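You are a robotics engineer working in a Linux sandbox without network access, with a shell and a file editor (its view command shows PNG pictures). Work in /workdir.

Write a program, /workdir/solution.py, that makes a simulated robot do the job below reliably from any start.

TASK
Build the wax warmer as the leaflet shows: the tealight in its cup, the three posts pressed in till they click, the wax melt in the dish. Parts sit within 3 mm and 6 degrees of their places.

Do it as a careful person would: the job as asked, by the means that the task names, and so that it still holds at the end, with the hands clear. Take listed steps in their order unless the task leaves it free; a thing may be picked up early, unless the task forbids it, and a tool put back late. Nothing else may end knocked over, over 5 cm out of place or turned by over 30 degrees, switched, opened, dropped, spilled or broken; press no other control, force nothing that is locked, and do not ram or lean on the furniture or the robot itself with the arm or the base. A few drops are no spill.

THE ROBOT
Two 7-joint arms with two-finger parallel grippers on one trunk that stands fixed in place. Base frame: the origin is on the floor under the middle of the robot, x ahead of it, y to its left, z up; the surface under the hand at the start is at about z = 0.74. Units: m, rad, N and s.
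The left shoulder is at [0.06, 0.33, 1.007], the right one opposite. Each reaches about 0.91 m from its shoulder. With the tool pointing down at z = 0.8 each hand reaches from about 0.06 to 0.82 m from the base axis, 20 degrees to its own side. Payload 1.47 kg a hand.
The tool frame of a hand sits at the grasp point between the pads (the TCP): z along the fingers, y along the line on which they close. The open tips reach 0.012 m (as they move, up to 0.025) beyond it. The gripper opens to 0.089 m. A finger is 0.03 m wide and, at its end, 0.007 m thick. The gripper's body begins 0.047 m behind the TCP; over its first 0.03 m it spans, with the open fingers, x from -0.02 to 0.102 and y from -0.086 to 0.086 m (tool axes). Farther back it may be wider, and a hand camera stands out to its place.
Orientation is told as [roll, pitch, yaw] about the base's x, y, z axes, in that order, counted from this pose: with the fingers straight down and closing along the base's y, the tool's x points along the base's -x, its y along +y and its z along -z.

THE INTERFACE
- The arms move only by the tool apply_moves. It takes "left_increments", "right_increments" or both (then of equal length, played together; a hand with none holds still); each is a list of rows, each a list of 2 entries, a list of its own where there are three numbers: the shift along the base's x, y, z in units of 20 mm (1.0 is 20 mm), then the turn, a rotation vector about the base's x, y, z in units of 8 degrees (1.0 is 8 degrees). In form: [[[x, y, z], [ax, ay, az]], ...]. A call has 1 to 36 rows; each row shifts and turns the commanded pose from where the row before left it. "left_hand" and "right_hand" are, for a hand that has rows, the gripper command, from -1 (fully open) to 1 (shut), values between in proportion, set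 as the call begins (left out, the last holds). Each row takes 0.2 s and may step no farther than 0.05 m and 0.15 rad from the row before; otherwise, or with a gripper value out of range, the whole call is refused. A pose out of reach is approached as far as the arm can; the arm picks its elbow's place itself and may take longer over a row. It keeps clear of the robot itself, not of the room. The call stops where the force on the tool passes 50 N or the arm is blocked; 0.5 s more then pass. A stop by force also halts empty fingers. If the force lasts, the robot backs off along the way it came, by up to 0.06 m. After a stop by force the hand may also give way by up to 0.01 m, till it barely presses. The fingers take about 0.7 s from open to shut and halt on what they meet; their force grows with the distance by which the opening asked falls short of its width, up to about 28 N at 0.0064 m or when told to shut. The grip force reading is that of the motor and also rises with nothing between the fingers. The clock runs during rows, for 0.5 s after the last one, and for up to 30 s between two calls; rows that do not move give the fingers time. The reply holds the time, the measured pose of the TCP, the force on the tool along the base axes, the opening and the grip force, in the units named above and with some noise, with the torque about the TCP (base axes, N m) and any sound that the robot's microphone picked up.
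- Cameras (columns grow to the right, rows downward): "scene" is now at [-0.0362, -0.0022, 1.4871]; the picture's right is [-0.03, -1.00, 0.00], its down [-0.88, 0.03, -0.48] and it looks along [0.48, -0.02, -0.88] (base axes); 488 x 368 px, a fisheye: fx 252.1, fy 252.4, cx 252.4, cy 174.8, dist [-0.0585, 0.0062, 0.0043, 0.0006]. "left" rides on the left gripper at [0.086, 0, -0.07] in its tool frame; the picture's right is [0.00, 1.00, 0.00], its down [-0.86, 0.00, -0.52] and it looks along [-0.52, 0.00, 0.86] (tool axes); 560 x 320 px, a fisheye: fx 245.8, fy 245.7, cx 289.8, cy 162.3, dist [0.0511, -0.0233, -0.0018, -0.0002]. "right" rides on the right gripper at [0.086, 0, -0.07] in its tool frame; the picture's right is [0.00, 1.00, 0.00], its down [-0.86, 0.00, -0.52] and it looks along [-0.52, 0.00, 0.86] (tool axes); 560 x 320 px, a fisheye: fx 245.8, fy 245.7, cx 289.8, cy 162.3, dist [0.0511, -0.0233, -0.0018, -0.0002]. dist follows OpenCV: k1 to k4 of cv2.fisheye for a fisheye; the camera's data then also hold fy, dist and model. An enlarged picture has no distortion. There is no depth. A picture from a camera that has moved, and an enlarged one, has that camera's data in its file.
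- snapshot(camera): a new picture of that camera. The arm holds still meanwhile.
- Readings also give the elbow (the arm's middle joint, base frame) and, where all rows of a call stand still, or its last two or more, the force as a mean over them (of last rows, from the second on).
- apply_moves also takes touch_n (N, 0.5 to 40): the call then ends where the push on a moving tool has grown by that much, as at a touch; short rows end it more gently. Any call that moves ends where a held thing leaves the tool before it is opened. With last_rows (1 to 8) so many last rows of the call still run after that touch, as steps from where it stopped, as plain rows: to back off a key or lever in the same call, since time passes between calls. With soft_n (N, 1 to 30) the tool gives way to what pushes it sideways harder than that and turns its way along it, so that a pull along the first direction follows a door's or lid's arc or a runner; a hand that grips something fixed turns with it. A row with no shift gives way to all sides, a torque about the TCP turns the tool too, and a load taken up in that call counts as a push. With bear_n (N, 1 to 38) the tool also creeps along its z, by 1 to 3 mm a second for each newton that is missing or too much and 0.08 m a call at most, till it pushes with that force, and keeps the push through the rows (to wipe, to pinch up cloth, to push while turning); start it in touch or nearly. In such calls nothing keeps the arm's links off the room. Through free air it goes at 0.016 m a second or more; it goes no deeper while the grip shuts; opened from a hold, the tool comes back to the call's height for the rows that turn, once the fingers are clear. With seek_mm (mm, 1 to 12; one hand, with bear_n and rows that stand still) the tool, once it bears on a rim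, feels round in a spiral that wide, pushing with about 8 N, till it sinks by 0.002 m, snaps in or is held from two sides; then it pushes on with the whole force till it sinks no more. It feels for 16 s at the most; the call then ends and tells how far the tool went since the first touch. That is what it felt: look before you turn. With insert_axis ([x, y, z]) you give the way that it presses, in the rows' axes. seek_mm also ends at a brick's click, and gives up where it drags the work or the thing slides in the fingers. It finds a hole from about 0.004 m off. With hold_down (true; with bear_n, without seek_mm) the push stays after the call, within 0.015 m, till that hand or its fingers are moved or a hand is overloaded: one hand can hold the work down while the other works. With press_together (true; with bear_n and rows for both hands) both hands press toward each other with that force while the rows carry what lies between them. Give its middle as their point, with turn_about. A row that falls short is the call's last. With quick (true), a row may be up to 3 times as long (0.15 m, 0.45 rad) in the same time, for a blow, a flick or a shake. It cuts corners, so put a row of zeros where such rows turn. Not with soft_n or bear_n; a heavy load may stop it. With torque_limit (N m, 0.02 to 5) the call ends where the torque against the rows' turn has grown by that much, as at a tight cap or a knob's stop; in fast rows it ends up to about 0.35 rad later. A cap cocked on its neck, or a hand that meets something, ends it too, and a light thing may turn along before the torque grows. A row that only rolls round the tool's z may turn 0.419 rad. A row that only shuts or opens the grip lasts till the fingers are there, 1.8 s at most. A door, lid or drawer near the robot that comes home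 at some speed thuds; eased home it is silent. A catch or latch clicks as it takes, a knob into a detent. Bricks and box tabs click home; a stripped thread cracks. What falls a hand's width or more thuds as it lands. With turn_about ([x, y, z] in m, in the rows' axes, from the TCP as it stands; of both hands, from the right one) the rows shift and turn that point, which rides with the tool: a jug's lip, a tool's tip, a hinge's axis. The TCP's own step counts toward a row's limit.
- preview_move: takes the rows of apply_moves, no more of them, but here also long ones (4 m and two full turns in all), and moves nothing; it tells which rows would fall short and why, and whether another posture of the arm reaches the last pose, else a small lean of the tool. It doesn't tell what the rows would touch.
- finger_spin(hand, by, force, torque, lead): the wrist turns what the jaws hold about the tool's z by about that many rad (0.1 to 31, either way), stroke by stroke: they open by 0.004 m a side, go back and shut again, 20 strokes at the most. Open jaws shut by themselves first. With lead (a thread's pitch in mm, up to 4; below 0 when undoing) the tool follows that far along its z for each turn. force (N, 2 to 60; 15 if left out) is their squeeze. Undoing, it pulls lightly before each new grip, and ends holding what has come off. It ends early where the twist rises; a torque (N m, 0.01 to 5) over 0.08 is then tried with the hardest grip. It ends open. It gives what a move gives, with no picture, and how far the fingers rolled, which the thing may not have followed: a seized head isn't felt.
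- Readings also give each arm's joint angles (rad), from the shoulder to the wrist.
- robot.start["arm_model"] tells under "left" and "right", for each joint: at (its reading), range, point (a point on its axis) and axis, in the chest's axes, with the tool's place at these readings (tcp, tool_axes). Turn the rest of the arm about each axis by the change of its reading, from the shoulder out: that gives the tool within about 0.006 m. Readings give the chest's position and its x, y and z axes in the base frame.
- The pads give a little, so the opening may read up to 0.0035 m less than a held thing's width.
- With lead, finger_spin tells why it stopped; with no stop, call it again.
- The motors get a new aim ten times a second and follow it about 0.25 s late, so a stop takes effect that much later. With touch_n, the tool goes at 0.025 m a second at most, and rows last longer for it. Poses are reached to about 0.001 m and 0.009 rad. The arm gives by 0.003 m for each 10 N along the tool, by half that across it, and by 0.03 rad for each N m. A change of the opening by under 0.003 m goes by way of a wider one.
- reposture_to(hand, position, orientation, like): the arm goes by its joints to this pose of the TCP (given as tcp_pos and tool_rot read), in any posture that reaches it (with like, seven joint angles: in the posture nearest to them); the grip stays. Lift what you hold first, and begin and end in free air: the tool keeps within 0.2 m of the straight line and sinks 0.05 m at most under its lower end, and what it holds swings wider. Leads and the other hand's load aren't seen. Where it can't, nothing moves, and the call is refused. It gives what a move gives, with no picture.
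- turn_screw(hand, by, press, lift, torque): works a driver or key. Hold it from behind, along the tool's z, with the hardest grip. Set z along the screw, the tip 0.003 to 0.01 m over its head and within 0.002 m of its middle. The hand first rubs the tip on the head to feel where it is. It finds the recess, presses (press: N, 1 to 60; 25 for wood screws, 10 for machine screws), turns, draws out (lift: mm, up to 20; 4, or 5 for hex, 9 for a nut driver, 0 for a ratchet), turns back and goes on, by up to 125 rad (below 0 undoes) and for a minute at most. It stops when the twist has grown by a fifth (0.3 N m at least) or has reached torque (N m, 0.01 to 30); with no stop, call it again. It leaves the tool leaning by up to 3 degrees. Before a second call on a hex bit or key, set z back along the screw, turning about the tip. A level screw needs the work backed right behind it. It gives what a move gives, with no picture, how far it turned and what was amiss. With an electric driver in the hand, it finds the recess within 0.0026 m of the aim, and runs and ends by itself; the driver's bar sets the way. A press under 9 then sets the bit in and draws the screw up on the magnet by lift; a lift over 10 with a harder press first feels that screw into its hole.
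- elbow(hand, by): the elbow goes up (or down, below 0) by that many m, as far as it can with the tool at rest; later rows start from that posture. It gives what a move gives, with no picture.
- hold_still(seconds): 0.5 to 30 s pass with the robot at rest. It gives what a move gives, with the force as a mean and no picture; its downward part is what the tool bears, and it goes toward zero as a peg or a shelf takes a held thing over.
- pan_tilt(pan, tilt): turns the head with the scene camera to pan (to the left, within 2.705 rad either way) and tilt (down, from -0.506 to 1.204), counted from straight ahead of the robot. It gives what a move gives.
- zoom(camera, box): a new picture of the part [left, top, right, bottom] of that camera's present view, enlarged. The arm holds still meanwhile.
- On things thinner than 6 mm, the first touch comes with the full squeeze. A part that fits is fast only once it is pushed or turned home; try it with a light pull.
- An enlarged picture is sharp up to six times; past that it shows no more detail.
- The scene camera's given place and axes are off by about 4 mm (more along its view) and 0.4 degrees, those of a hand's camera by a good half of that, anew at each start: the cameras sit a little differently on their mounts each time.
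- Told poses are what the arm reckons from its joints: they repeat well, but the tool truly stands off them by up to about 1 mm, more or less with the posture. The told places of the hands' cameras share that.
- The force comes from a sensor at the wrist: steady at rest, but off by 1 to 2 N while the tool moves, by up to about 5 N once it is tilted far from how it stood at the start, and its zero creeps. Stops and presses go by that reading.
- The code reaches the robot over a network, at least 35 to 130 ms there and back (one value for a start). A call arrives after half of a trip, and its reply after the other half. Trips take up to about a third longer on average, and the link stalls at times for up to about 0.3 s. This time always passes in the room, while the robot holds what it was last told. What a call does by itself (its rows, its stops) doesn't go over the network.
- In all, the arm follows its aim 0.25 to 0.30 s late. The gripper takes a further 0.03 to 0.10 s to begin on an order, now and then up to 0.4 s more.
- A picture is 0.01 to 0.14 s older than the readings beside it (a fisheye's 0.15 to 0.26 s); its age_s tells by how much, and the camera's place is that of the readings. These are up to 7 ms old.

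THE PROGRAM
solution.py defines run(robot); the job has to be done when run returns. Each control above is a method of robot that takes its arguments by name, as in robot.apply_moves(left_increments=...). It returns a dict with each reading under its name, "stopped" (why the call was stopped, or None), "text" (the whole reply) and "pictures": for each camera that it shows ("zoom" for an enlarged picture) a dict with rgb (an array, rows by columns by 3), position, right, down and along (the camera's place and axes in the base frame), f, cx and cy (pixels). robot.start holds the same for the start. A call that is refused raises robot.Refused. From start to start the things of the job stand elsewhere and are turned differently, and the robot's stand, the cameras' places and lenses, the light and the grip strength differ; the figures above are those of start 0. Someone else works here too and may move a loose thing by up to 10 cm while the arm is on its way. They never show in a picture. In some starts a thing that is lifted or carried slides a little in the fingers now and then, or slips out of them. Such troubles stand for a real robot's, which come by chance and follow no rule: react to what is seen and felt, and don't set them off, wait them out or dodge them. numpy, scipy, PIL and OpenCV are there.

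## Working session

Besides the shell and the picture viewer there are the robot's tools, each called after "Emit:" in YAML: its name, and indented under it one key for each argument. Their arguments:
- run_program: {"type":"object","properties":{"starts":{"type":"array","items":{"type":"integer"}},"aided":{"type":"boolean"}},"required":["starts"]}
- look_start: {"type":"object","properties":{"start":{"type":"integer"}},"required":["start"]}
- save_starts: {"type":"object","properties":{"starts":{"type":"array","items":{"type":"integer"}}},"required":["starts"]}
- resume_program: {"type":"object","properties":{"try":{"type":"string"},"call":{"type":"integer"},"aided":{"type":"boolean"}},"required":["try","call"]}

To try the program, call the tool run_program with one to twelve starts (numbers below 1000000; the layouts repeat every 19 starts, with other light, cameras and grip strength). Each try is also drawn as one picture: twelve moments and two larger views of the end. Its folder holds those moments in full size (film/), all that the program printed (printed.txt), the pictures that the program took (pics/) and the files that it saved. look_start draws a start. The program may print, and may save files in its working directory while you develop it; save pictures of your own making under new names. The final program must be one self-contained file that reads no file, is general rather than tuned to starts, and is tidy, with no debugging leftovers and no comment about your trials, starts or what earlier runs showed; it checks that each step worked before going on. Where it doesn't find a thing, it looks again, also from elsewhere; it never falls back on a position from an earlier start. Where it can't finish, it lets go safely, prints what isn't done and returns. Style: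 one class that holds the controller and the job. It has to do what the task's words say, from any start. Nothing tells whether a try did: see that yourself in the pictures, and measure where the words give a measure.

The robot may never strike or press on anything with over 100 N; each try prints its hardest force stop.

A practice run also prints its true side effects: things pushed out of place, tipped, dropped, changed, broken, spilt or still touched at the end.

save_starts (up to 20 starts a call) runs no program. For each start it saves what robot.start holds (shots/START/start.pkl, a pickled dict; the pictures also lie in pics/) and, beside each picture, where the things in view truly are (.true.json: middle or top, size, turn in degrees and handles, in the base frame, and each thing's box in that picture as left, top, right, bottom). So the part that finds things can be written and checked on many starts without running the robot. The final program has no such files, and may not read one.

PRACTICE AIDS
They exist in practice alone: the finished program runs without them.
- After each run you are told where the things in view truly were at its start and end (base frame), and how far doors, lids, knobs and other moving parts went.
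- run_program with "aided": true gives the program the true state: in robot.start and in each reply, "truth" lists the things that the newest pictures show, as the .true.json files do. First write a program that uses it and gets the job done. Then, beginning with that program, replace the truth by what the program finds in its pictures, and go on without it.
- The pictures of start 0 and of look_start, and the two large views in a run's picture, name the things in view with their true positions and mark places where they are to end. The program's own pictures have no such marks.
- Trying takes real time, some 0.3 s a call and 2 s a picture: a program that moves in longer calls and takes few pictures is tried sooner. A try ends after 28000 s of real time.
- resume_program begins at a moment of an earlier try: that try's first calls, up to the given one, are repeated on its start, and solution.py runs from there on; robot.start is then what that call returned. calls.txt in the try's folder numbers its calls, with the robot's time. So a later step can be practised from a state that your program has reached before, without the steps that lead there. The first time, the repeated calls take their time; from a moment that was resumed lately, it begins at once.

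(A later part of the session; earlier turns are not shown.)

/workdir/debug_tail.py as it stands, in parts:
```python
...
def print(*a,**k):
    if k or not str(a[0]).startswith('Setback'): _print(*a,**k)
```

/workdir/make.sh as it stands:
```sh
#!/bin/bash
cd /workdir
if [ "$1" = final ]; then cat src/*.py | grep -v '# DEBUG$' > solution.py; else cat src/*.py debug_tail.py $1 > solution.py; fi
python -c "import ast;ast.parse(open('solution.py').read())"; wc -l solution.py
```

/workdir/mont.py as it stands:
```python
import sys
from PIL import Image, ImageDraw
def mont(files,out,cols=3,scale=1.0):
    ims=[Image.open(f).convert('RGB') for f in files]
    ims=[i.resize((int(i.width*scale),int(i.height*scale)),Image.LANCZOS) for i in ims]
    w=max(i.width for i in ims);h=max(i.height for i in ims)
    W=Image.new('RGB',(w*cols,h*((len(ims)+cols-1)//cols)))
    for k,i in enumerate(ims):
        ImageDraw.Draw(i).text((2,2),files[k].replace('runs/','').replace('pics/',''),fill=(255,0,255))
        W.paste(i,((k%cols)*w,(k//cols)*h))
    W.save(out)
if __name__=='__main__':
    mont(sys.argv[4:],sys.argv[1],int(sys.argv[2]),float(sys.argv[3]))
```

```bash
cd /workdir && cat > t13.py <<'P'
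from dev import *
for f in sorted(glob.glob('runs/030_start110/k*.pkl')):
    d=pickle.load(open(f,'rb')); r=d['readings']
    print(f[-14:],r['left_tcp_pos'],r['left_tool_rot'],r['left_joint angles'],r['left_elbow'],'|',r['right_tcp_pos'])
s=pickle.load(open(sorted(glob.glob('shots/*/start.pkl'))[0],'rb')); print(s['arm_model']['left']['range'])
P
python t13.py; ls runs/030_start110 runs/030_start110/pics | head -150 | tr '\n' ' '
```

```text
/k037_held.pkl [0.5071, 0.3454, 1.1082] [0.925, 0.508, -2.683] [0.374, -0.588, -0.595, 2.429, 0.773, 0.737, -0.503] [-0.0471, 0.403, 1.2751] | [0.5993, 0.0427, 0.8249]
/k046_seat.pkl [0.6057, 0.036, 0.88] [-0.003, 0.002, 2.653] [0.682, 0.599, -0.246, 1.482, 0.152, 1.079, -0.082] [0.2291, 0.2091, 1.22] | [0.4998, -0.4202, 1.0799]
/k067_held.pkl [0.5991, 0.041, 0.8388] [-0.004, 0.002, 2.656] [0.325, 0.616, 0.213, 1.573, -0.154, 0.969, 0.101] [0.2569, 0.252, 1.216] | [0.5052, -0.3372, 1.1173]
/k075_seat.pkl [0.6054, 0.0375, 0.8898] [-0.003, -0.002, 2.648] [0.326, 0.586, 0.222, 1.468, -0.141, 1.105, 0.082] [0.2499, 0.253, 1.2231] | [0.4999, -0.4203, 1.0799]
/k096_held.pkl [0.6416, 0.0315, 0.8761] [0.002, 0.0, 2.657] [0.37, 0.73, 0.155, 1.267, -0.11, 1.154, 0.047] [0.2751, 0.2381, 1.191] | [0.5151, -0.334, 1.1186]
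/k106_seat.pkl [0.6491, 0.0273, 0.9193] [0.004, 0.003, 2.665] [0.38, 0.738, 0.155, 1.127, -0.105, 1.279, 0.049] [0.276, 0.2351, 1.1889] | [0.4998, -0.4201, 1.0803]
/k127_held.pkl [0.5861, 0.0832, 0.8753] [0.005, 0.0, 2.657] [0.346, 0.461, 0.108, 1.696, -0.052, 0.986, -0.014] [0.2251, 0.2651, 1.2459] | [0.5028, -0.3317, 1.1255]
/k137_seat.pkl [0.5927, 0.08, 0.9196] [-0.003, 0.002, 2.705] [0.356, 0.438, 0.103, 1.6, -0.054, 1.105, 0.037] [0.219, 0.265, 1.2499] | [0.5001, -0.4199, 1.0798]
/k157_held.pkl [0.569, 0.0083, 0.8764] [-0.003, 0.0, 2.658] [0.449, 0.531, 0.145, 1.587, -0.089, 1.03, 0.134] [0.2309, 0.2389, 1.2329] | [0.5002, -0.3361, 1.1199]
/k169_seat.pkl [0.576, 0.0041, 0.9193] [-0.002, -0.001, 2.58] [0.438, 0.524, 0.164, 1.475, -0.091, 1.154, 0.056] [0.229, 0.2408, 1.2349] | [0.5002, -0.4201, 1.08]
/k190_held.pkl [0.6057, 0.0398, 0.8964] [0.002, 0.0, 2.918] [0.396, 0.567, 0.122, 1.47, -0.072, 1.11, 0.307] [0.2429, 0.2459, 1.226] | [0.5061, -0.3329, 1.1233]
/k198_seat.pkl [0.6064, 0.0372, 0.9575] [-0.002, -0.002, 2.649] [0.372, 0.539, 0.169, 1.34, -0.093, 1.271, 0.052] [0.2379, 0.2509, 1.2322] | [0.4999, -0.4197, 1.0798]
/k218_held.pkl [0.5084, 0.3369, 1.1172] [1.065, 0.477, -2.611] [0.461, -0.628, -0.67, 2.447, 0.874, 0.712, -0.538] [-0.05, 0.4212, 1.268] | [0.5995, 0.0413, 0.9134]
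/k227_seat.pkl [0.6043, 0.0353, 0.9657] [0.0, 0.001, 2.649] [0.66, 0.534, -0.229, 1.332, 0.12, 1.288, -0.065] [0.2201, 0.221, 1.2331] | [0.5001, -0.4204, 1.0799]
/k247_held.pkl [0.508, 0.3349, 1.1189] [1.085, 0.468, -2.602] [0.475, -0.635, -0.682, 2.449, 0.887, 0.714, -0.538] [-0.05, 0.424, 1.267] | [0.5989, 0.0423, 0.9283]
/k256_seat.pkl [0.6045, 0.0371, 0.9724] [0.005, 0.0, 2.648] [0.67, 0.534, -0.253, 1.314, 0.138, 1.311, -0.079] [0.2192, 0.2199, 1.2329] | [0.5003, -0.4202, 1.08]
[[-3.05433, 3.05433], [-2.02458, 2.05949], [-3.05433, 3.05433], [-0.05236, 3.15905], [-3.05433, 3.05433], [-1.65806, 3.10669], [-3.05433, 3.05433]]
runs/030_start110: calls.txt film film.png k037_held.pkl k046_seat.pkl k067_held.pkl k075_seat.pkl k096_held.pkl k106_seat.pkl k127_held.pkl k137_seat.pkl k157_held.pkl k169_seat.pkl k190_held.pkl k198_seat.pkl k218_held.pkl k227_seat.pkl k247_held.pkl k256_seat.pkl log.txt pics printed.txt solution.py v001_inspect.jpg v002_inspect.jpg v003_check.jpg v004_base.jpg v005_held.jpg v006_side.jpg v007_base.jpg v008_seated.jpg v009_inspect.jpg v010_check.jpg v011_base.jpg v012_held.jpg v013_side.jpg v014_base.jpg v015_seated.jpg v016_inspect.jpg v017_check.jpg v018_base.jpg v019_held.jpg v020_side.jpg v021_base.jpg v022_seated.jpg v023_inspect.jpg v024_check.jpg v025_base.jpg v026_held.jpg v027_side.jpg v028_base.jpg v029_seated.jpg v030_inspect.jpg v031_check.jpg v032_base.jpg v033_held.jpg v034_side.jpg v035_base.jpg v036_seated.jpg v037_inspect.jpg v038_check.jpg v039_base.jpg v040_held.jpg v041_side.jpg v042_base.jpg v043_seated.jpg v044_inspect.jpg v045_check.jpg v046_base.jpg v047_held.jpg v048_side.jpg v049_base.jpg v050_seated.jpg v051_inspect.jpg v052_check.jpg v053_base.jpg v054_held.jpg v055_side.jpg v056_base.jpg v057_seated.jpg  runs/030_start110/pics: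 000_left.json 000_left.png 000_right.json 000_right.png 000_scene.json 000_scene.png 004_zoom.json 004_zoom.png 008_zoom.json 008_zoom.png 010_scene.json 010_scene.png 011_zoom.json 011_zoom.png 012_zoom.json 012_zoom.png 013_zoom.json 013_zoom.png 016_zoom.json 016_zoom.png 020_scene.json 020_scene.png 021_zoom.json 021_zoom.png 022_zoom.json 022_zoom.png 023_zoom.json 023_zoom.png 024_scene.json 024_scene.png 025_zoom.json 025_zoom.png 026_zoom.json 026_zoom.png 027_zoom.json 027_zoom.png 030_zoom.json 030_zoom.png 032_zoom.json 032_zoom.png 041_zoom.json 041_zoom.png 042_zoom.json 042_zoom.png 044_zoom.json 044_zoom.png 055_zoom.json 055_zoom.png 056_zoom.json 056_zoom.png 060_scene.json 060_scene.png 061_zoom.json 061_zoom.png 062_zoom.json 062_zoom.png 063_zoom.json 063_zoom.png 066_zoom.json 066_zoom.png 069_zoom.json 069_zoom.png 078_zoom.json 078_zoom.png 079_zoom.json 079_zoom.png 082_zoom.json 
```

```bash
cd /workdir && cat h_resume.py; grep -l 'fell short' runs/*/log.txt | xargs grep -c 'fell short'; cat > solution.py <<'P'
def run(robot):
    print(robot.start["text"][:900])
P
```

```text
_init=WaxWarmerJob.__init__
def _init2(self,robot):
    S=dict(robot.start); S0=_pk.load(open('/workdir/shots/0/start.pkl','rb'))
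    if 'arm_model' not in S: S['arm_model']=S0['arm_model']
    S['pictures']=S0['pictures']; robot.start=S
    _init(self,robot)
    for h in HANDS: self.park(h)
    T=self.call('snapshot',camera='scene')['truth']
    t=next(t for t in T if t['name']=='warmer base'); self.base.frame=pose(t['centre'])@yawed(t['yaw']+90)@pose((0,0,-0.02))
    for p in self.parts:
        for g in self.seats_for(p):
            if any(_NAMES.get(t['name'])==p.kind and t['tilt']<3 and np.linalg.norm(transform(self.base.frame,g.seat+middle_of(p.kind))-t['centre'])<(0.014 if p.kind=='ring' else 0.004) for t in T): p.seat=g.seat; break
    self.note_pose(self.base,self.base.frame); self.note('RESUME',[p.kind for p in self.parts if p.seat is not None])
WaxWarmerJob.__init__=_init2
_inst=WaxWarmerJob.install
WaxWarmerJob.install=lambda s,p:p.seat is not None or _inst(s,p)
runs/020_start11/log.txt:1
runs/020_start4/log.txt:1
runs/020_start6/log.txt:1
runs/021_start12/log.txt:2
runs/021_start8/log.txt:1
runs/028_start86/log.txt:1
runs/030_start110/log.txt:1
```

Emit:
resume_program:
  try: "030_start110"
  call: 163

```text
start 110: the program ran to its end; ended at 291 s after 0 calls; force stops 0; side effects: none; picture: runs/031_start110/film.png
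truly, at the start (base frame, m): warmer base middle [0.598, 0.041, 0.76], turned -103.0 degrees; amber candle cup middle [0.478, -0.204, 0.756], turned -9.0 degrees; white tealight middle [0.474, 0.005, 0.752], turned 172.0 degrees; three-armed ring middle [0.513, 0.339, 0.754], turned -89.0 degrees; melt dish middle [0.666, -0.237, 0.761], turned -103.0 degrees; flower wax melt middle [0.559, -0.185, 0.758], turned -122.0 degrees; brass post middle [0.637, 0.315, 0.794], turned 90.0 degrees; brass post middle [0.637, 0.255, 0.794], turned 90.0 degrees; brass post middle [0.637, 0.195, 0.794], turned 90.0 degrees; dish board middle [0.575, -0.185, 0.744], turned -90.0 degrees; teal t-shirt middle [0.573, 0.584, 0.79], its own corners (two of the hem, then the upper outer ends) [[0.673, 0.541, 0.746], [0.64, 0.559, 0.745], [0.67, 0.624, 0.775], [0.67, 0.609, 0.748]], the middle of its top edge [0.515, 0.606, 0.822], 12% lying open; washing basket middle [0.57, 0.59, 0.782], turned -90.0 degrees
truly, at the end (base frame, m): warmer base middle [0.599, 0.041, 0.76], turned -103.0 degrees; amber candle cup middle [0.599, 0.041, 0.773], turned 9.0 degrees; white tealight middle [0.599, 0.042, 0.782], turned -174.0 degrees; three-armed ring middle [0.513, 0.339, 0.754], turned -89.0 degrees; melt dish middle [0.666, -0.237, 0.761], turned -103.0 degrees; flower wax melt middle [0.559, -0.185, 0.758], turned -122.0 degrees; brass post middle [0.586, 0.083, 0.812], turned 62.0 degrees; brass post middle [0.569, 0.009, 0.812], turned 61.0 degrees; brass post middle [0.642, 0.032, 0.812], turned 78.0 degrees; dish board middle [0.575, -0.185, 0.744], turned -90.0 degrees; wax warmer leaflet middle [0.814, 0.076, 0.873], turned -94.0 degrees; post board middle [0.575, 0.255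, 0.754], turned -90.0 degrees; folded teal t-shirt middle [0.629, -0.529, 0.769], turned -89.0 degrees; folded teal t-shirt middle [0.646, -0.524, 0.749], turned -91.0 degrees
time: 291.4
left_tcp_pos: [0.5674, 0.0088, 0.8708]
left_tool_rot: [0.0, 0.014, 2.655]
left_contact_force: [0.2, -0.4, -0.2]
left_mean force: [0.11, -0.2, -0.1]
left_ft_torque: [0.06, 0.05, -0.01]
left_grip_width: 0.0169
left_grip_force: 0.0
left_joint angles: [0.443, 0.522, 0.147, 1.621, -0.089, 0.99, 0.131]
left_elbow: [0.2289, 0.241, 1.2349]
right_tcp_pos: [0.5002, -0.3364, 1.1199]
right_tool_rot: [-1.042, 0.403, 2.667]
right_contact_force: [1.0, -0.2, -0.1]
right_mean force: [1.0, -0.13, -0.01]
right_ft_torque: [0.02, 0.08, 0.12]
right_grip_width: 0.0529
right_grip_force: 0.0
right_joint angles: [0.4, -0.585, -0.654, 2.395, 0.841, 0.857, -0.475]
right_elbow: [-0.0449, -0.4088, 1.274]
left joints allow a turn about the tool's z of: [3.665, -3.142]
chest position: [-0.0, 0.0001, 1.0071]
chest axes: [[1.0, 0.0, 0.0], [0.0, 1.0, 0.0], [0.0, 0.0, 1.0]]
head pan, tilt: [0.0, 0.85]
```

```bash
cd /workdir && ./make.sh h_drop.py
```

```text
1554 solution.py
```

Emit:
run_program:
  starts: [114,117,120,123,126,129]
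  aided: true

```text
start 114: the program ran to its end; ended at 1784 s after 482 calls; force stops 0; side effects: none; picture: runs/032_start114/film.png
truly, at the start (base frame, m): warmer base middle [0.655, -0.103, 0.76], turned -94.0 degrees; amber candle cup middle [0.505, -0.095, 0.747], turned -131.0 degrees; white tealight middle [0.765, -0.175, 0.752], turned -157.0 degrees; three-armed ring middle [0.471, 0.113, 0.745], turned -80.0 degrees; melt dish middle [0.728, -0.25, 0.761], turned 161.0 degrees; flower wax melt middle [0.533, -0.288, 0.749], turned -140.0 degrees; brass post middle [0.737, 0.165, 0.794], turned 90.0 degrees; brass post middle [0.737, 0.105, 0.794], turned 90.0 degrees; brass post middle [0.737, 0.045, 0.794], turned 90.0 degrees; dish board middle [0.675, -0.335, 0.744], turned -90.0 degrees
truly, at the end (base frame, m): warmer base middle [0.654, -0.103, 0.76], turned -94.0 degrees; amber candle cup middle [0.655, -0.102, 0.773], turned -135.0 degrees; white tealight middle [0.656, -0.101, 0.782], turned -144.0 degrees; three-armed ring middle [0.471, 0.113, 0.745], turned -80.0 degrees; melt dish middle [0.728, -0.25, 0.761], turned 161.0 degrees; flower wax melt middle [0.533, -0.288, 0.749], turned -140.0 degrees; brass post middle [0.635, -0.063, 0.812], turned 71.0 degrees; brass post middle [0.698, -0.106, 0.812], turned 131.0 degrees; brass post middle [0.684, -0.094, 0.774], turned -175.0 degrees; teal t-shirt middle [0.673, 0.434, 0.79], its own corners (two of the hem, then the upper outer ends) [[0.772, 0.391, 0.746], [0.74, 0.41, 0.745], [0.77, 0.474, 0.775], [0.77, 0.459, 0.748]], the middle of its top edge [0.615, 0.456, 0.822], 12% lying open; washing basket middle [0.67, 0.44, 0.782], turned -90.0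 degrees; dish board middle [0.675, -0.335, 0.744], turned -90.0 degrees
Not done: not in place are post, ring, dish, melt

start 117: the program ran to its end; ended at 784 s after 402 calls; force stops 0; side effects: none; picture: runs/032_start117/film.png
truly, at the start (base frame, m): warmer base middle [0.621, 0.005, 0.76], turned -98.0 degrees; amber candle cup middle [0.464, -0.068, 0.747], turned -118.0 degrees; white tealight middle [0.603, -0.116, 0.752], turned -108.0 degrees; three-armed ring middle [0.517, 0.185, 0.752], turned 32.0 degrees; melt dish middle [0.704, -0.319, 0.761], turned -57.0 degrees; flower wax melt middle [0.684, -0.233, 0.758], turned -168.0 degrees; brass post middle [0.687, 0.265, 0.794], turned 90.0 degrees; brass post middle [0.687, 0.205, 0.794], turned 90.0 degrees; brass post middle [0.687, 0.145, 0.794], turned 90.0 degrees; post board middle [0.625, 0.205, 0.754], turned -90.0 degrees; dish board middle [0.64, -0.246, 0.744], turned -92.0 degrees; teal t-shirt middle [0.623, 0.534, 0.79], its own corners (two of the hem, then the upper outer ends) [[0.722, 0.491, 0.746], [0.69, 0.51, 0.745], [0.72, 0.574, 0.775], [0.72, 0.559, 0.748]], the middle of its top edge [0.564, 0.556, 0.822], 12% lying open
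truly, at the end (base frame, m): warmer base middle [0.621, 0.005, 0.76], turned -98.0 degrees; amber candle cup middle [0.621, 0.005, 0.773], turned -110.0 degrees; white tealight middle [0.621, 0.005, 0.782], turned -87.0 degrees; three-armed ring middle [0.614, -0.003, 0.849], turned 141.0 degrees; melt dish middle [0.621, 0.005, 0.859], turned -35.0 degrees; flower wax melt middle [0.622, 0.005, 0.867], turned -143.0 degrees; brass post middle [0.593, -0.029, 0.812], turned 86.0 degrees; brass post middle [0.664, -0.001, 0.812], turned 66.0 degrees; brass post middle [0.605, 0.046, 0.812], turned -129.0 degrees; teal t-shirt middle [0.623, 0.534, 0.79], its own corners (two of the hem, then the upper outer ends) [[0.722, 0.491, 0.746], [0.69, 0.51, 0.745], [0.72, 0.574, 0.775], [0.72, 0.559, 0.748]], the middle of its top edge [0.564, 0.556, 0.822], 12% lying open; washing basket middle [0.62, 0.54, 0.782], turned -90.0 degrees; folded teal t-shirt middle [0.679, -0.579, 0.769], turned -89.0 degrees; dish board middle [0.64, -0.246, 0.744], turned -92.0 degrees; folded teal t-shirt middle [0.696, -0.574, 0.749], turned -91.0 degrees; post board middle [0.625, 0.205, 0.754], turned -90.0 degrees
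The wax warmer is built.

start 120: the program ran to its end; ended at 705 s after 356 calls; force stops 0; side effects: none; picture: runs/032_start120/film.png
truly, at the start (base frame, m): warmer base middle [0.582, -0.036, 0.76], turned 106.0 degrees; amber candle cup middle [0.711, -0.236, 0.756], turned 138.0 degrees; white tealight middle [0.642, -0.397, 0.757], turned 90.0 degrees; three-armed ring middle [0.614, 0.192, 0.754], turned 174.0 degrees; melt dish middle [0.557, -0.181, 0.758], turned 135.0 degrees; flower wax melt middle [0.418, -0.191, 0.749], turned 78.0 degrees; brass post middle [0.687, 0.215, 0.794], turned 90.0 degrees; brass post middle [0.687, 0.155, 0.794], turned 90.0 degrees; brass post middle [0.687, 0.095, 0.794], turned 90.0 degrees; teal t-shirt middle [0.623, 0.484, 0.79], its own corners (two of the hem, then the upper outer ends) [[0.723, 0.441, 0.746], [0.69, 0.459, 0.745], [0.72, 0.524, 0.775], [0.72, 0.509, 0.748]], the middle of its top edge [0.565, 0.506, 0.822], 12% lying open; washing basket middle [0.62, 0.49, 0.782], turned -90.0 degrees
truly, at the end (base frame, m): warmer base middle [0.582, -0.036, 0.76], turned 106.0 degrees; amber candle cup middle [0.582, -0.036, 0.773], turned 123.0 degrees; white tealight middle [0.582, -0.036, 0.782], turned 121.0 degrees; three-armed ring middle [0.572, -0.04, 0.849], turned 106.0 degrees; melt dish middle [0.583, -0.037, 0.859], turned 149.0 degrees; flower wax melt middle [0.582, -0.037, 0.867], turned 91.0 degrees; brass post middle [0.592, 0.006, 0.812], turned 70.0 degrees; brass post middle [0.614, -0.067, 0.812], turned 66.0 degrees; brass post middle [0.54, -0.049, 0.812], turned -103.0 degrees; teal t-shirt middle [0.623, 0.484, 0.79], its own corners (two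 of the hem, then the upper outer ends) [[0.723, 0.441, 0.746], [0.69, 0.459, 0.745], [0.72, 0.524, 0.775], [0.72, 0.509, 0.748]], the middle of its top edge [0.565, 0.506, 0.822], 12% lying open; washing basket middle [0.62, 0.49, 0.782], turned -90.0 degrees; dish board middle [0.625, -0.285, 0.744], turned -90.0 degrees; folded teal t-shirt middle [0.679, -0.629, 0.769], turned -89.0 degrees; folded teal t-shirt middle [0.696, -0.624, 0.749], turned -91.0 degrees; post board middle [0.625, 0.155, 0.754], turned -90.0 degrees
The wax warmer is built.

start 123: the program ran to its end; ended at 1009 s after 419 calls; force stops 0; side effects: none; picture: runs/032_start123/film.png
truly, at the start (base frame, m): warmer base middle [0.656, -0.048, 0.76], turned -106.0 degrees; amber candle cup middle [0.732, -0.296, 0.756], turned -178.0 degrees; white tealight middle [0.739, -0.378, 0.759], turned -54.0 degrees; three-armed ring middle [0.508, 0.102, 0.75], turned -108.0 degrees; melt dish middle [0.527, -0.161, 0.752], turned -107.0 degrees; flower wax melt middle [0.468, -0.372, 0.749], turned 40.0 degrees; brass post middle [0.687, 0.215, 0.794], turned 90.0 degrees; brass post middle [0.687, 0.155, 0.794], turned 90.0 degrees; brass post middle [0.687, 0.095, 0.794], turned 90.0 degrees; dish board middle [0.628, -0.29, 0.744], turned -89.0 degrees; post board middle [0.625, 0.155, 0.754], turned -90.0 degrees
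truly, at the end (base frame, m): warmer base middle [0.656, -0.048, 0.76], turned -106.0 degrees; amber candle cup middle [0.656, -0.048, 0.773], turned -100.0 degrees; white tealight middle [0.656, -0.048, 0.782], turned 3.0 degrees; three-armed ring middle [0.654, -0.038, 0.849], turned 14.0 degrees; melt dish middle [0.657, -0.049, 0.859], turned -94.0 degrees; flower wax melt middle [0.657, -0.048, 0.867], turned 74.0 degrees; brass post middle [0.645, -0.006, 0.812], turned 70.0 degrees; brass post middle [0.699, -0.06, 0.812], turned 79.0 degrees; brass post middle [0.625, -0.079, 0.812], turned 87.0 degrees; teal t-shirt middle [0.623, 0.484, 0.79], its own corners (two of the hem, then the upper outer ends) [[0.722, 0.441, 0.746], [0.69, 0.46, 0.745], [0.72, 0.524, 0.775], [0.72, 0.509, 0.748]], the middle of its top edge [0.565, 0.506, 0.822], 12% lying open; washing basket middle [0.62, 0.49, 0.782], turned -90.0 degrees; dish board middle [0.628, -0.29, 0.744], turned -89.0 degrees; folded teal t-shirt middle [0.679, -0.629, 0.769], turned -89.0 degrees; folded teal t-shirt middle [0.696, -0.624, 0.749], turned -91.0 degrees; post board middle [0.625, 0.155, 0.754], turned -90.0 degrees
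The wax warmer is built.

start 126: the program ran to its end; ended at 716 s after 387 calls; force stops 0; side effects: none; picture: runs/032_start126/film.png
truly, at the start (base frame, m): warmer base middle [0.581, -0.082, 0.76], turned -88.0 degrees; amber candle cup middle [0.55, -0.236, 0.755], turned -34.0 degrees; white tealight middle [0.63, -0.461, 0.752], turned 118.0 degrees; three-armed ring middle [0.404, -0.071, 0.745], turned 31.0 degrees; melt dish middle [0.504, -0.321, 0.761], turned -6.0 degrees; flower wax melt middle [0.388, -0.216, 0.749], turned -96.0 degrees; brass post middle [0.637, 0.165, 0.794], turned 90.0 degrees; brass post middle [0.637, 0.105, 0.794], turned 90.0 degrees; brass post middle [0.637, 0.045, 0.794], turned 90.0 degrees; dish board middle [0.575, -0.335, 0.744], turned -90.0 degrees; post board middle [0.575, 0.105, 0.754], turned -90.0 degrees; folded teal t-shirt middle [0.629, -0.679, 0.769], turned -89.0 degrees; folded teal t-shirt middle [0.646, -0.674, 0.749], turned -91.0 degrees; wax warmer leaflet middle [0.827, -0.054, 0.873], turned -90.0 degrees
truly, at the end (base frame, m): warmer base middle [0.581, -0.082, 0.76], turned -88.0 degrees; amber candle cup middle [0.582, -0.081, 0.773], turned -94.0 degrees; white tealight middle [0.582, -0.081, 0.782], turned -150.0 degrees; three-armed ring middle [0.576, -0.072, 0.849], turned 32.0 degrees; melt dish middle [0.582, -0.082, 0.859], turned 24.0 degrees; flower wax melt middle [0.582, -0.082, 0.867], turned -89.0 degrees; brass post middle [0.561, -0.121, 0.812], turned -177.0 degrees; brass post middle [0.625, -0.08, 0.812], turned 85.0 degrees; brass post middle [0.558, -0.045, 0.812], turned 149.0 degrees; teal t-shirt middle [0.573, 0.434, 0.79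], its own corners (two of the hem, then the upper outer ends) [[0.673, 0.391, 0.746], [0.64, 0.409, 0.745], [0.67, 0.474, 0.775], [0.67, 0.459, 0.748]], the middle of its top edge [0.515, 0.456, 0.822], 12% lying open; washing basket middle [0.57, 0.44, 0.782], turned -90.0 degrees; dish board middle [0.575, -0.335, 0.744], turned -90.0 degrees; folded teal t-shirt middle [0.629, -0.679, 0.769], turned -89.0 degrees; folded teal t-shirt middle [0.646, -0.674, 0.749], turned -91.0 degrees
The wax warmer is built.

start 129: the program ran to its end; ended at 785 s after 404 calls; force stops 0; side effects: none; picture: runs/032_start129/film.png
truly, at the start (base frame, m): warmer base middle [0.598, 0.042, 0.76], turned -103.0 degrees; amber candle cup middle [0.478, -0.204, 0.756], turned -9.0 degrees; white tealight middle [0.474, 0.005, 0.752], turned 172.0 degrees; three-armed ring middle [0.513, 0.339, 0.754], turned -89.0 degrees; melt dish middle [0.666, -0.237, 0.761], turned -103.0 degrees; flower wax melt middle [0.559, -0.185, 0.758], turned -122.0 degrees; brass post middle [0.637, 0.315, 0.794], turned 90.0 degrees; brass post middle [0.637, 0.255, 0.794], turned 90.0 degrees; brass post middle [0.637, 0.195, 0.794], turned 90.0 degrees; teal t-shirt middle [0.573, 0.584, 0.79], its own corners (two of the hem, then the upper outer ends) [[0.672, 0.541, 0.746], [0.64, 0.56, 0.745], [0.67, 0.624, 0.775], [0.67, 0.609, 0.748]], the middle of its top edge [0.514, 0.606, 0.822], 12% lying open; washing basket middle [0.57, 0.59, 0.782], turned -90.0 degrees; dish board middle [0.575, -0.185, 0.744], turned -90.0 degrees
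truly, at the end (base frame, m): warmer base middle [0.598, 0.042, 0.76], turned -102.0 degrees; amber candle cup middle [0.598, 0.042, 0.773], turned 8.0 degrees; white tealight middle [0.598, 0.042, 0.782], turned -174.0 degrees; three-armed ring middle [0.609, 0.039, 0.849], turned -102.0 degrees; melt dish middle [0.598, 0.042, 0.859], turned -86.0 degrees; flower wax melt middle [0.598, 0.042, 0.867], turned -103.0 degrees; brass post middle [0.585, 0.084, 0.812], turned 77.0 degrees; brass post middle [0.569, 0.01, 0.812], turned 48.0 degrees; brass post middle [0.641, 0.033, 0.812], turned -92.0 degrees; teal t-shirt middle [0.573, 0.584, 0.79], its own corners (two of the hem, then the upper outer ends) [[0.672, 0.541, 0.746], [0.64, 0.56, 0.745], [0.67, 0.624, 0.775], [0.67, 0.609, 0.748]], the middle of its top edge [0.514, 0.606, 0.822], 12% lying open; folded teal t-shirt middle [0.629, -0.529, 0.769], turned -89.0 degrees; washing basket middle [0.57, 0.59, 0.782], turned -90.0 degrees; folded teal t-shirt middle [0.646, -0.524, 0.749], turned -91.0 degrees; post board middle [0.575, 0.255, 0.754], turned -90.0 degrees; dish board middle [0.575, -0.185, 0.744], turned -90.0 degrees
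The wax warmer is built.
```

```bash
cd /workdir; ./brief.sh runs/032_start114 | grep -v 'down post' | head -40;  for s in 117 120 123 126 129; do ./brief.sh runs/032_start$s | grep -E '==|DROP|SETBACK|plan|press|VERDICT|CRASH' | grep -v 'SETBACK drop'; done
```

```text
== runs/032_start114 2098s c482
169s c92 heard thud
171s c94 DROP post 5 15 []
173s c96 SETBACK drop
193s c104 inspect left post 0.56 | err [-0.3 -2.6 -2.7] tilt 0.5 0 v018
223s c117 held 0.73 1.25 12,0,0 [ -0.8 0.6 -11.6] | err [-1.1 -1.5 -0.2] tilt 0.2 0 v021
273s c144 DROP post 10 14 []
275s c146 SETBACK drop
284s c152 seated 0.09997139320049801 [3.5 2.5 0. ] 1.6 | err [-23.5 -54.6 26.9] tilt 1.6 0 v028
284s c152 SETBACK the post isn't in its seat
289s c156 inspect right post 0.22 | err [-49.1 -28. -0.9] tilt 31.9 0 v029
384s c204 DROP post 13 14 [(array([30., 9., 34.]), 91)]
386s c206 SETBACK drop
389s c209 seated 0.0903822163055956 [ 4. 1.9 -0. ] 0.8 | err [-64. -31.7 -0.2] tilt 0.8 0 v040
389s c209 SETBACK the post isn't in its seat
393s c211 inspect right post 0.13 | err [-50.2 -27.1 -3.1] tilt 35.9 0 v041
426s c217 spot post 0.33 | err [ -5.8 -76. 63.4] tilt 0.3 0
470s c219 spot post 0.45 | err [ 10.6 -3.1 -29. ] tilt 90.0 91
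513s c221 spot post 0.45 | err [ 0.3 -15.7 1.4] tilt 44.1 91
528s c223 inspect right post 0.36 | err [ -9.6 -21.8 -21.7] tilt 6.0 0 v042
532s c225 second right post 0.37 | err [ -4.9 -19. 0.1] tilt 172.0 91 v043
564s c227 spot post 0.33 | err [ 0.3 -15.7 1.4] tilt 44.1 91
592s c229 spot post 0.33 | err [ 0.3 -15.7 1.4] tilt 44.1 91
628s c231 spot post 0.33 | err [ 0.3 -15.7 1.4] tilt 44.1 91
660s c233 spot post 0.33 | err [ 0.3 -15.7 1.4] tilt 44.1 91
674s c237 spot post 0.5 | err [ -7.6 -34. -22. ] tilt 102.6 91
700s c239 spot post 0.33 | err [ -7.6 -34. -22. ] tilt 102.6 91
735s c241 spot post 0.33 | err [ -7.6 -34. -22. ] tilt 102.6 91
757s c243 spot post 0.33 | err [ -7.6 -34. -22. ] tilt 102.6 91
757s c243 SETBACK the post is nowhere to be seen
766s c248 seated 0.0837210604451607 [ 3.8 1.5 -0. ] 0.3 | err [-63.8 -31.4 0.4] tilt 0.3 0 v045
766s c248 SETBACK the post isn't in its seat
770s c250 inspect right post 0.27 | err [ -2.3 -12.1 2.1] tilt 90.1 91 v046
775s c252 second right post 0.53 | err [ 1.7 -12.7 5.4] tilt 64.8 91 v047
777s c252 SETBACK the fingers can't get at the post
782s c255 seated 0.08385893978638802 [4.1 1.7 0. ] 0.7 | err [-64.6 -31.5 -0.1] tilt 0.7 0 v049
782s c255 SETBACK the post isn't in its seat
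785s c257 inspect right post 0.27 | err [ -2.2 -12. 1.8] tilt 90.1 91 v050
789s c259 second right post 0.5 | err [ 1.3 -17.1 -0.3] tilt 65.3 91 v051
812s c265 spot post 0.33 | err [ 1.7 -12.7 5.4] tilt 64.8 91
== runs/032_start117 815s c402
186s c96 DROP post 2 15 []
293s c147 DROP post 7 8 [(array([ -5., 116., 14.]), 90)]
299s c152 SETBACK the post isn't in its seat
340s c166 plan left True 1 17.6 lean 24 60 cost 5.0
458s c209 SETBACK the post doesn't go in
490s c220 plan left True 1 14.2 lean 45 45 cost 5.0
564s c258 DROP post 12 22 []
571s c264 SETBACK the post isn't in its seat
724s c341 SETBACK the dish has moved
815s c402 VERDICT OK cu 0.0,-0,0 te 0.0,0,0 ri -0.4,0,0 di 0.0,0,0 me 1.0,0,0 po 0.0,0,0 po -0.6,0,0 po 0.0,0,0 t 784.2
== runs/032_start120 772s c356
175s c94 DROP post 7 15 []
332s c145 DROP post 1 12 []
422s c194 DROP post 3 16 [(array([77., 63., 10.]), 98)]
481s c206 plan left True 1 14.9 lean 8 0 cost 11.0
537s c232 plan right True 1 13.9 lean 55 35 cost 5.0
614s c265 SETBACK the ring has moved
772s c356 VERDICT OK cu 0.0,-0,0 te 0.0,0,0 ri -0.2,0,0 di 1.4,0,0 me 1.0,0,0 po -0.8,0,0 po 0.6,0,0 po -0.0,0,0 t 705.0
== runs/032_start123 1152s c419
185s c92 DROP post 12 15 []
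195s c99 SETBACK the post isn't in its seat
715s c187 SETBACK the post is nowhere to be seen
775s c215 DROP post 6 14 []
892s c274 DROP post 2 17 []
1056s c358 SETBACK the dish has moved
1152s c419 VERDICT OK cu 0.0,-0,0 te 0.0,0,0 ri -0.8,0,0 di 1.4,0,0 me 1.0,0,0 po -0.6,0,0 po 0.6,0,0 po -0.2,0,0 t 1008.7
== runs/032_start126 765s c387
183s c93 DROP post 10 14 []
192s c100 SETBACK the post isn't in its seat
355s c163 DROP post 7 18 [(array([ 16., 100., 22.]), 80)]
364s c170 SETBACK the post isn't in its seat
396s c183 plan right True 59 18.6 lean 22 60 cost 7.0
470s c222 DROP post 2 9 [(array([ 19., 106., 14.]), 90)]
475s c227 SETBACK the post isn't in its seat
511s c239 plan right True 1 7.2 lean 0 0 cost 5.0
566s c265 plan right True 1 14.3 lean 55 35 cost 5.0
628s c298 SETBACK the ring has moved
765s c387 VERDICT OK cu 1.4,-0,0 te 1.4,0,0 ri 0.2,0,0 di 1.0,0,0 me 1.0,0,0 po -0.2,0,0 po 0.0,0,0 po -0.4,0,0 t 716.0
== runs/032_start129 862s c404
167s c94 DROP post 7 11 [(array([75., 25., 22.]), 65)]
172s c99 SETBACK the post isn't in its seat
315s c133 plan left True 1 14.1 lean 18 45 cost 7.0
431s c182 DROP post 4 16 []
532s c232 DROP post 5 20 [(array([ 10., 119., 13.]), 90)]
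585s c244 plan left True 1 8.0 lean 4 0 cost 5.0
597s c253 SETBACK stopped in row 8 (left hand): the held thing left the tool; the commanded pose is now the measured one
601s c256 SETBACK the post isn't in its seat
634s c268 plan left True 1 7.3 lean 0 0 cost 5.0
689s c294 plan left True 1 14.6 lean 55 35 cost 5.0
862s c404 VERDICT OK cu 0.0,-0,0 te 0.0,0,0 ri 0.4,0,0 di 0.0,0,0 me 0.0,0,0 po -0.0,0,0 po -0.8,0,0 po -0.1,0,0 t 784.8
```

```bash
cd /workdir && ./brief.sh runs/032_start123 | grep -v 'down post' | head -40; python mont.py pics/m.png 3 0.6 runs/032_start114/v041* runs/032_start114/v046* runs/032_start114/v047* runs/032_start123/v020* runs/032_start123/v021* runs/032_start123/v022*
```

```text
== runs/032_start123 1152s c419
183s c90 heard thud
185s c92 DROP post 12 15 []
187s c94 SETBACK drop
195s c99 seated 0.09777349879695542 [-2.5 -3.1 0. ] 1.1 | err [ -0.5 -76.5 26.2] tilt 1.0 0 v019
195s c99 SETBACK the post isn't in its seat
201s c101 inspect right post 0.18 | err [-34.5 -80.6 -9.5] tilt 90.6 0 v020
321s c143 spot post 0.33 | err [ 2.5 3.4 -0.5] tilt 0.6 0
367s c149 spot post 0.33 | err [-62.9 7.7 -27.2] tilt 6.1 0
383s c153 inspect right post 0.39 | err [-70.5 -20.4 -28. ] tilt 32.7 0 v030
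389s c155 second right post 0.13 | err [-59.2 -13.4 -5.7] tilt 29.9 0 v031
426s c157 spot post 0.33 | err [-62.9 7.7 -27.2] tilt 6.1 0
470s c161 spot post 0.33 | err [-62.9 7.7 -27.2] tilt 6.1 0
509s c163 spot post 0.33 | err [-62.9 7.7 -27.2] tilt 6.1 0
552s c167 spot post 0.42 | err [-79. -14.2 -31.2] tilt 30.6 0
563s c169 inspect right post 0.3 | err [-70.5 -17.5 -27.3] tilt 27.5 0 v032
567s c171 second right post 0.17 | err [-66.5 -19.1 -27.6] tilt 37.2 0 v033
579s c175 spot post 0.36 | err [-113.8 35.2 -40. ] tilt 90.0 0
586s c177 inspect left post 0.07958715146225608 | err [-78.3 24.8 -4.4] tilt 4.4 0 v034
623s c181 spot post 0.33 | err [-113.8 35.2 -40. ] tilt 90.0 0
653s c183 spot post 0.33 | err [-113.8 35.2 -40. ] tilt 90.0 0
682s c185 spot post 0.33 | err [-113.8 35.2 -40. ] tilt 90.0 0
715s c187 spot post 0.33 | err [-113.8 35.2 -40. ] tilt 90.0 0
715s c187 SETBACK the post is nowhere to be seen
750s c201 spot post 0.33 | err [ 2.9 3.9 -0.5] tilt 0.3 0
775s c215 DROP post 6 14 []
777s c217 SETBACK drop
864s c260 spot post 0.33 | err [ 2.5 1.9 -0.5] tilt 0.6 0
892s c274 DROP post 2 17 []
893s c276 SETBACK drop
926s c290 spot post 0.33 | err [ 1.7 0.9 -0.5] tilt 0.2 0
1054s c356 check 0.0258095825760263 | err [-44. -30.9 0.1] tilt 0.6 0 v064
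1056s c358 SETBACK the dish has moved
1152s c419 VERDICT OK cu 0.0,-0,0 te 0.0,0,0 ri -0.8,0,0 di 1.4,0,0 me 1.0,0,0 po -0.6,0,0 po 0.6,0,0 po -0.2,0,0 t 1008.7
```

View /workdir/pics/m.png

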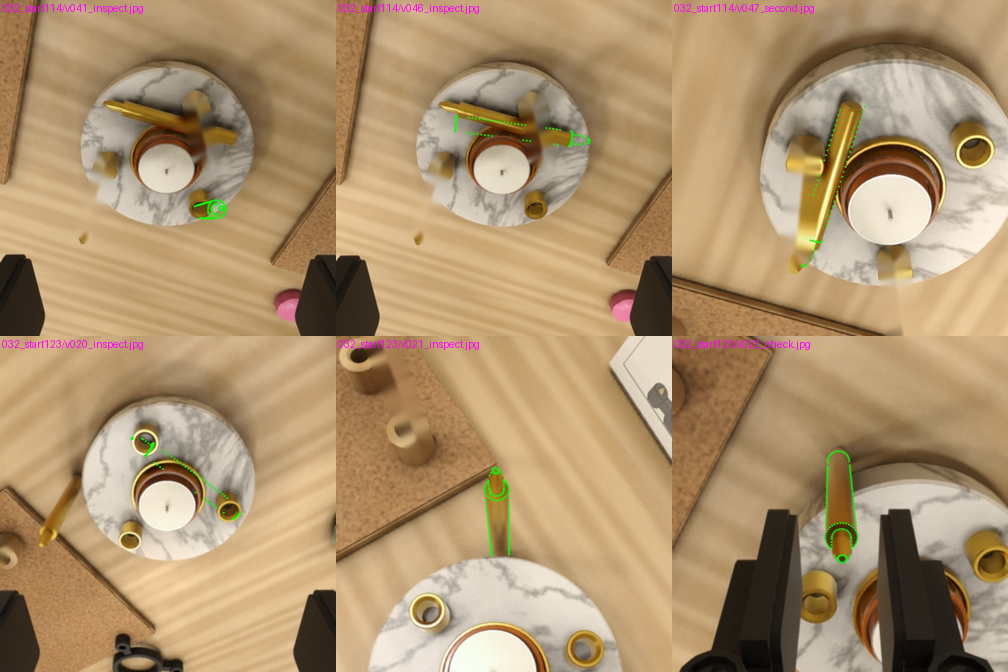

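```bash
cd /workdir && grep -E ' c1(3[0-9]|4[0-9]) ' runs/032_start123/log.txt; ls runs/032_start123/pics | grep -E '^1[45]' | tr '\n' ' '; ls runs/032_start123/*.pkl; cat t4.py
```

```text
290s c137 inspect left post 0.69 | err [-0.  -1.5 -0.1] tilt 0.7 0 v028
321s c143 spot post 0.33 | err [ 2.5  3.4 -0.5] tilt 0.6 0
335s c145 spot post 0.57 | err [ 0.9 -2.5 -0.4] tilt 1.8 0
339s c147 inspect left post 0.66 | err [ 0.1 -1.3 -0.6] tilt 0.7 0 v029
367s c149 spot post 0.33 | err [-62.9   7.7 -27.2] tilt 6.1 0
144_zoom.json 144_zoom.png 145_zoom.json 145_zoom.png 148_zoom.json 148_zoom.png 156_zoom.json 156_zoom.png 157_zoom.json 157_zoom.png runs/032_start123/k038_held.pkl
runs/032_start123/k046_seat.pkl
runs/032_start123/k066_held.pkl
runs/032_start123/k074_seat.pkl
runs/032_start123/k099_seat.pkl
runs/032_start123/k121_held.pkl
runs/032_start123/k129_seat.pkl
runs/032_start123/k237_held.pkl
runs/032_start123/k246_seat.pkl
runs/032_start123/k306_held.pkl
runs/032_start123/k315_seat.pkl
runs/032_start123/k336_held.pkl
runs/032_start123/k345_seat.pkl
runs/032_start123/k379_held.pkl
runs/032_start123/k387_seat.pkl
runs/032_start123/k408_held.pkl
runs/032_start123/k416_seat.pkl
from dev import *
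class Fake:
    Refused=Exception
WaxWarmerJob.note=lambda s,*a,**k:SC.append(a[2]) if a[0]=='spot' else None
def job(s):
    D=data(s); r=Fake(); r.start=pickle.load(open(f'shots/{s}/start.pkl','rb')); J=WaxWarmerJob(r)
    J.scene_views=lambda:[make_view(p,J.cameras['scene']) for p in [D['scene']]+D['tiles']]
    V=J.scene_views(); J.relief=relief(chart(V),covered_by([],None)); J.spot(J.base,V,chart(V),[]); B=true_pose(D['T']['warmer base'][0])
    J.cameras['scene'].correction=pose(difference(J.base.frame,B)[0]@V[0].frame[:3,:3]); J.base.frame=B
    J.survey(J.base); return J,D
SC=[]
if __name__=='__main__':
  for s in map(int,sys.argv[1:]):
    SC.clear(); t=time.time(); J,D=job(s); out=[f"{SC[0]:.2f} {np.linalg.norm(J.cameras['scene'].correction[:3,3])*1000:.0f}"]
    for p,sc in zip(J.parts,SC[1:]):
        if p.frame is None: out.append(p.kind+' MISS'); continue
        tt=min((t for n in NAMES if NAMES[n]==p.kind for t in D['T'][n]),key=lambda t:np.linalg.norm(p.frame[:3,3]-t['centre']))
        e=(transform(p.frame,middle_of(p.kind))-transform(true_pose(tt),middle_of(p.kind)))*1000
        out.append(f"{p.kind[:2]} {sc:.2f} {e[0]:.0f},{e[1]:.0f},{e[2]:.0f} t{angle(p.frame[:3,2],UP)-tt['tilt']:.0f}")
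    print(s,'|'.join(out),f'{time.time()-t:.0f}s',flush=True)
```

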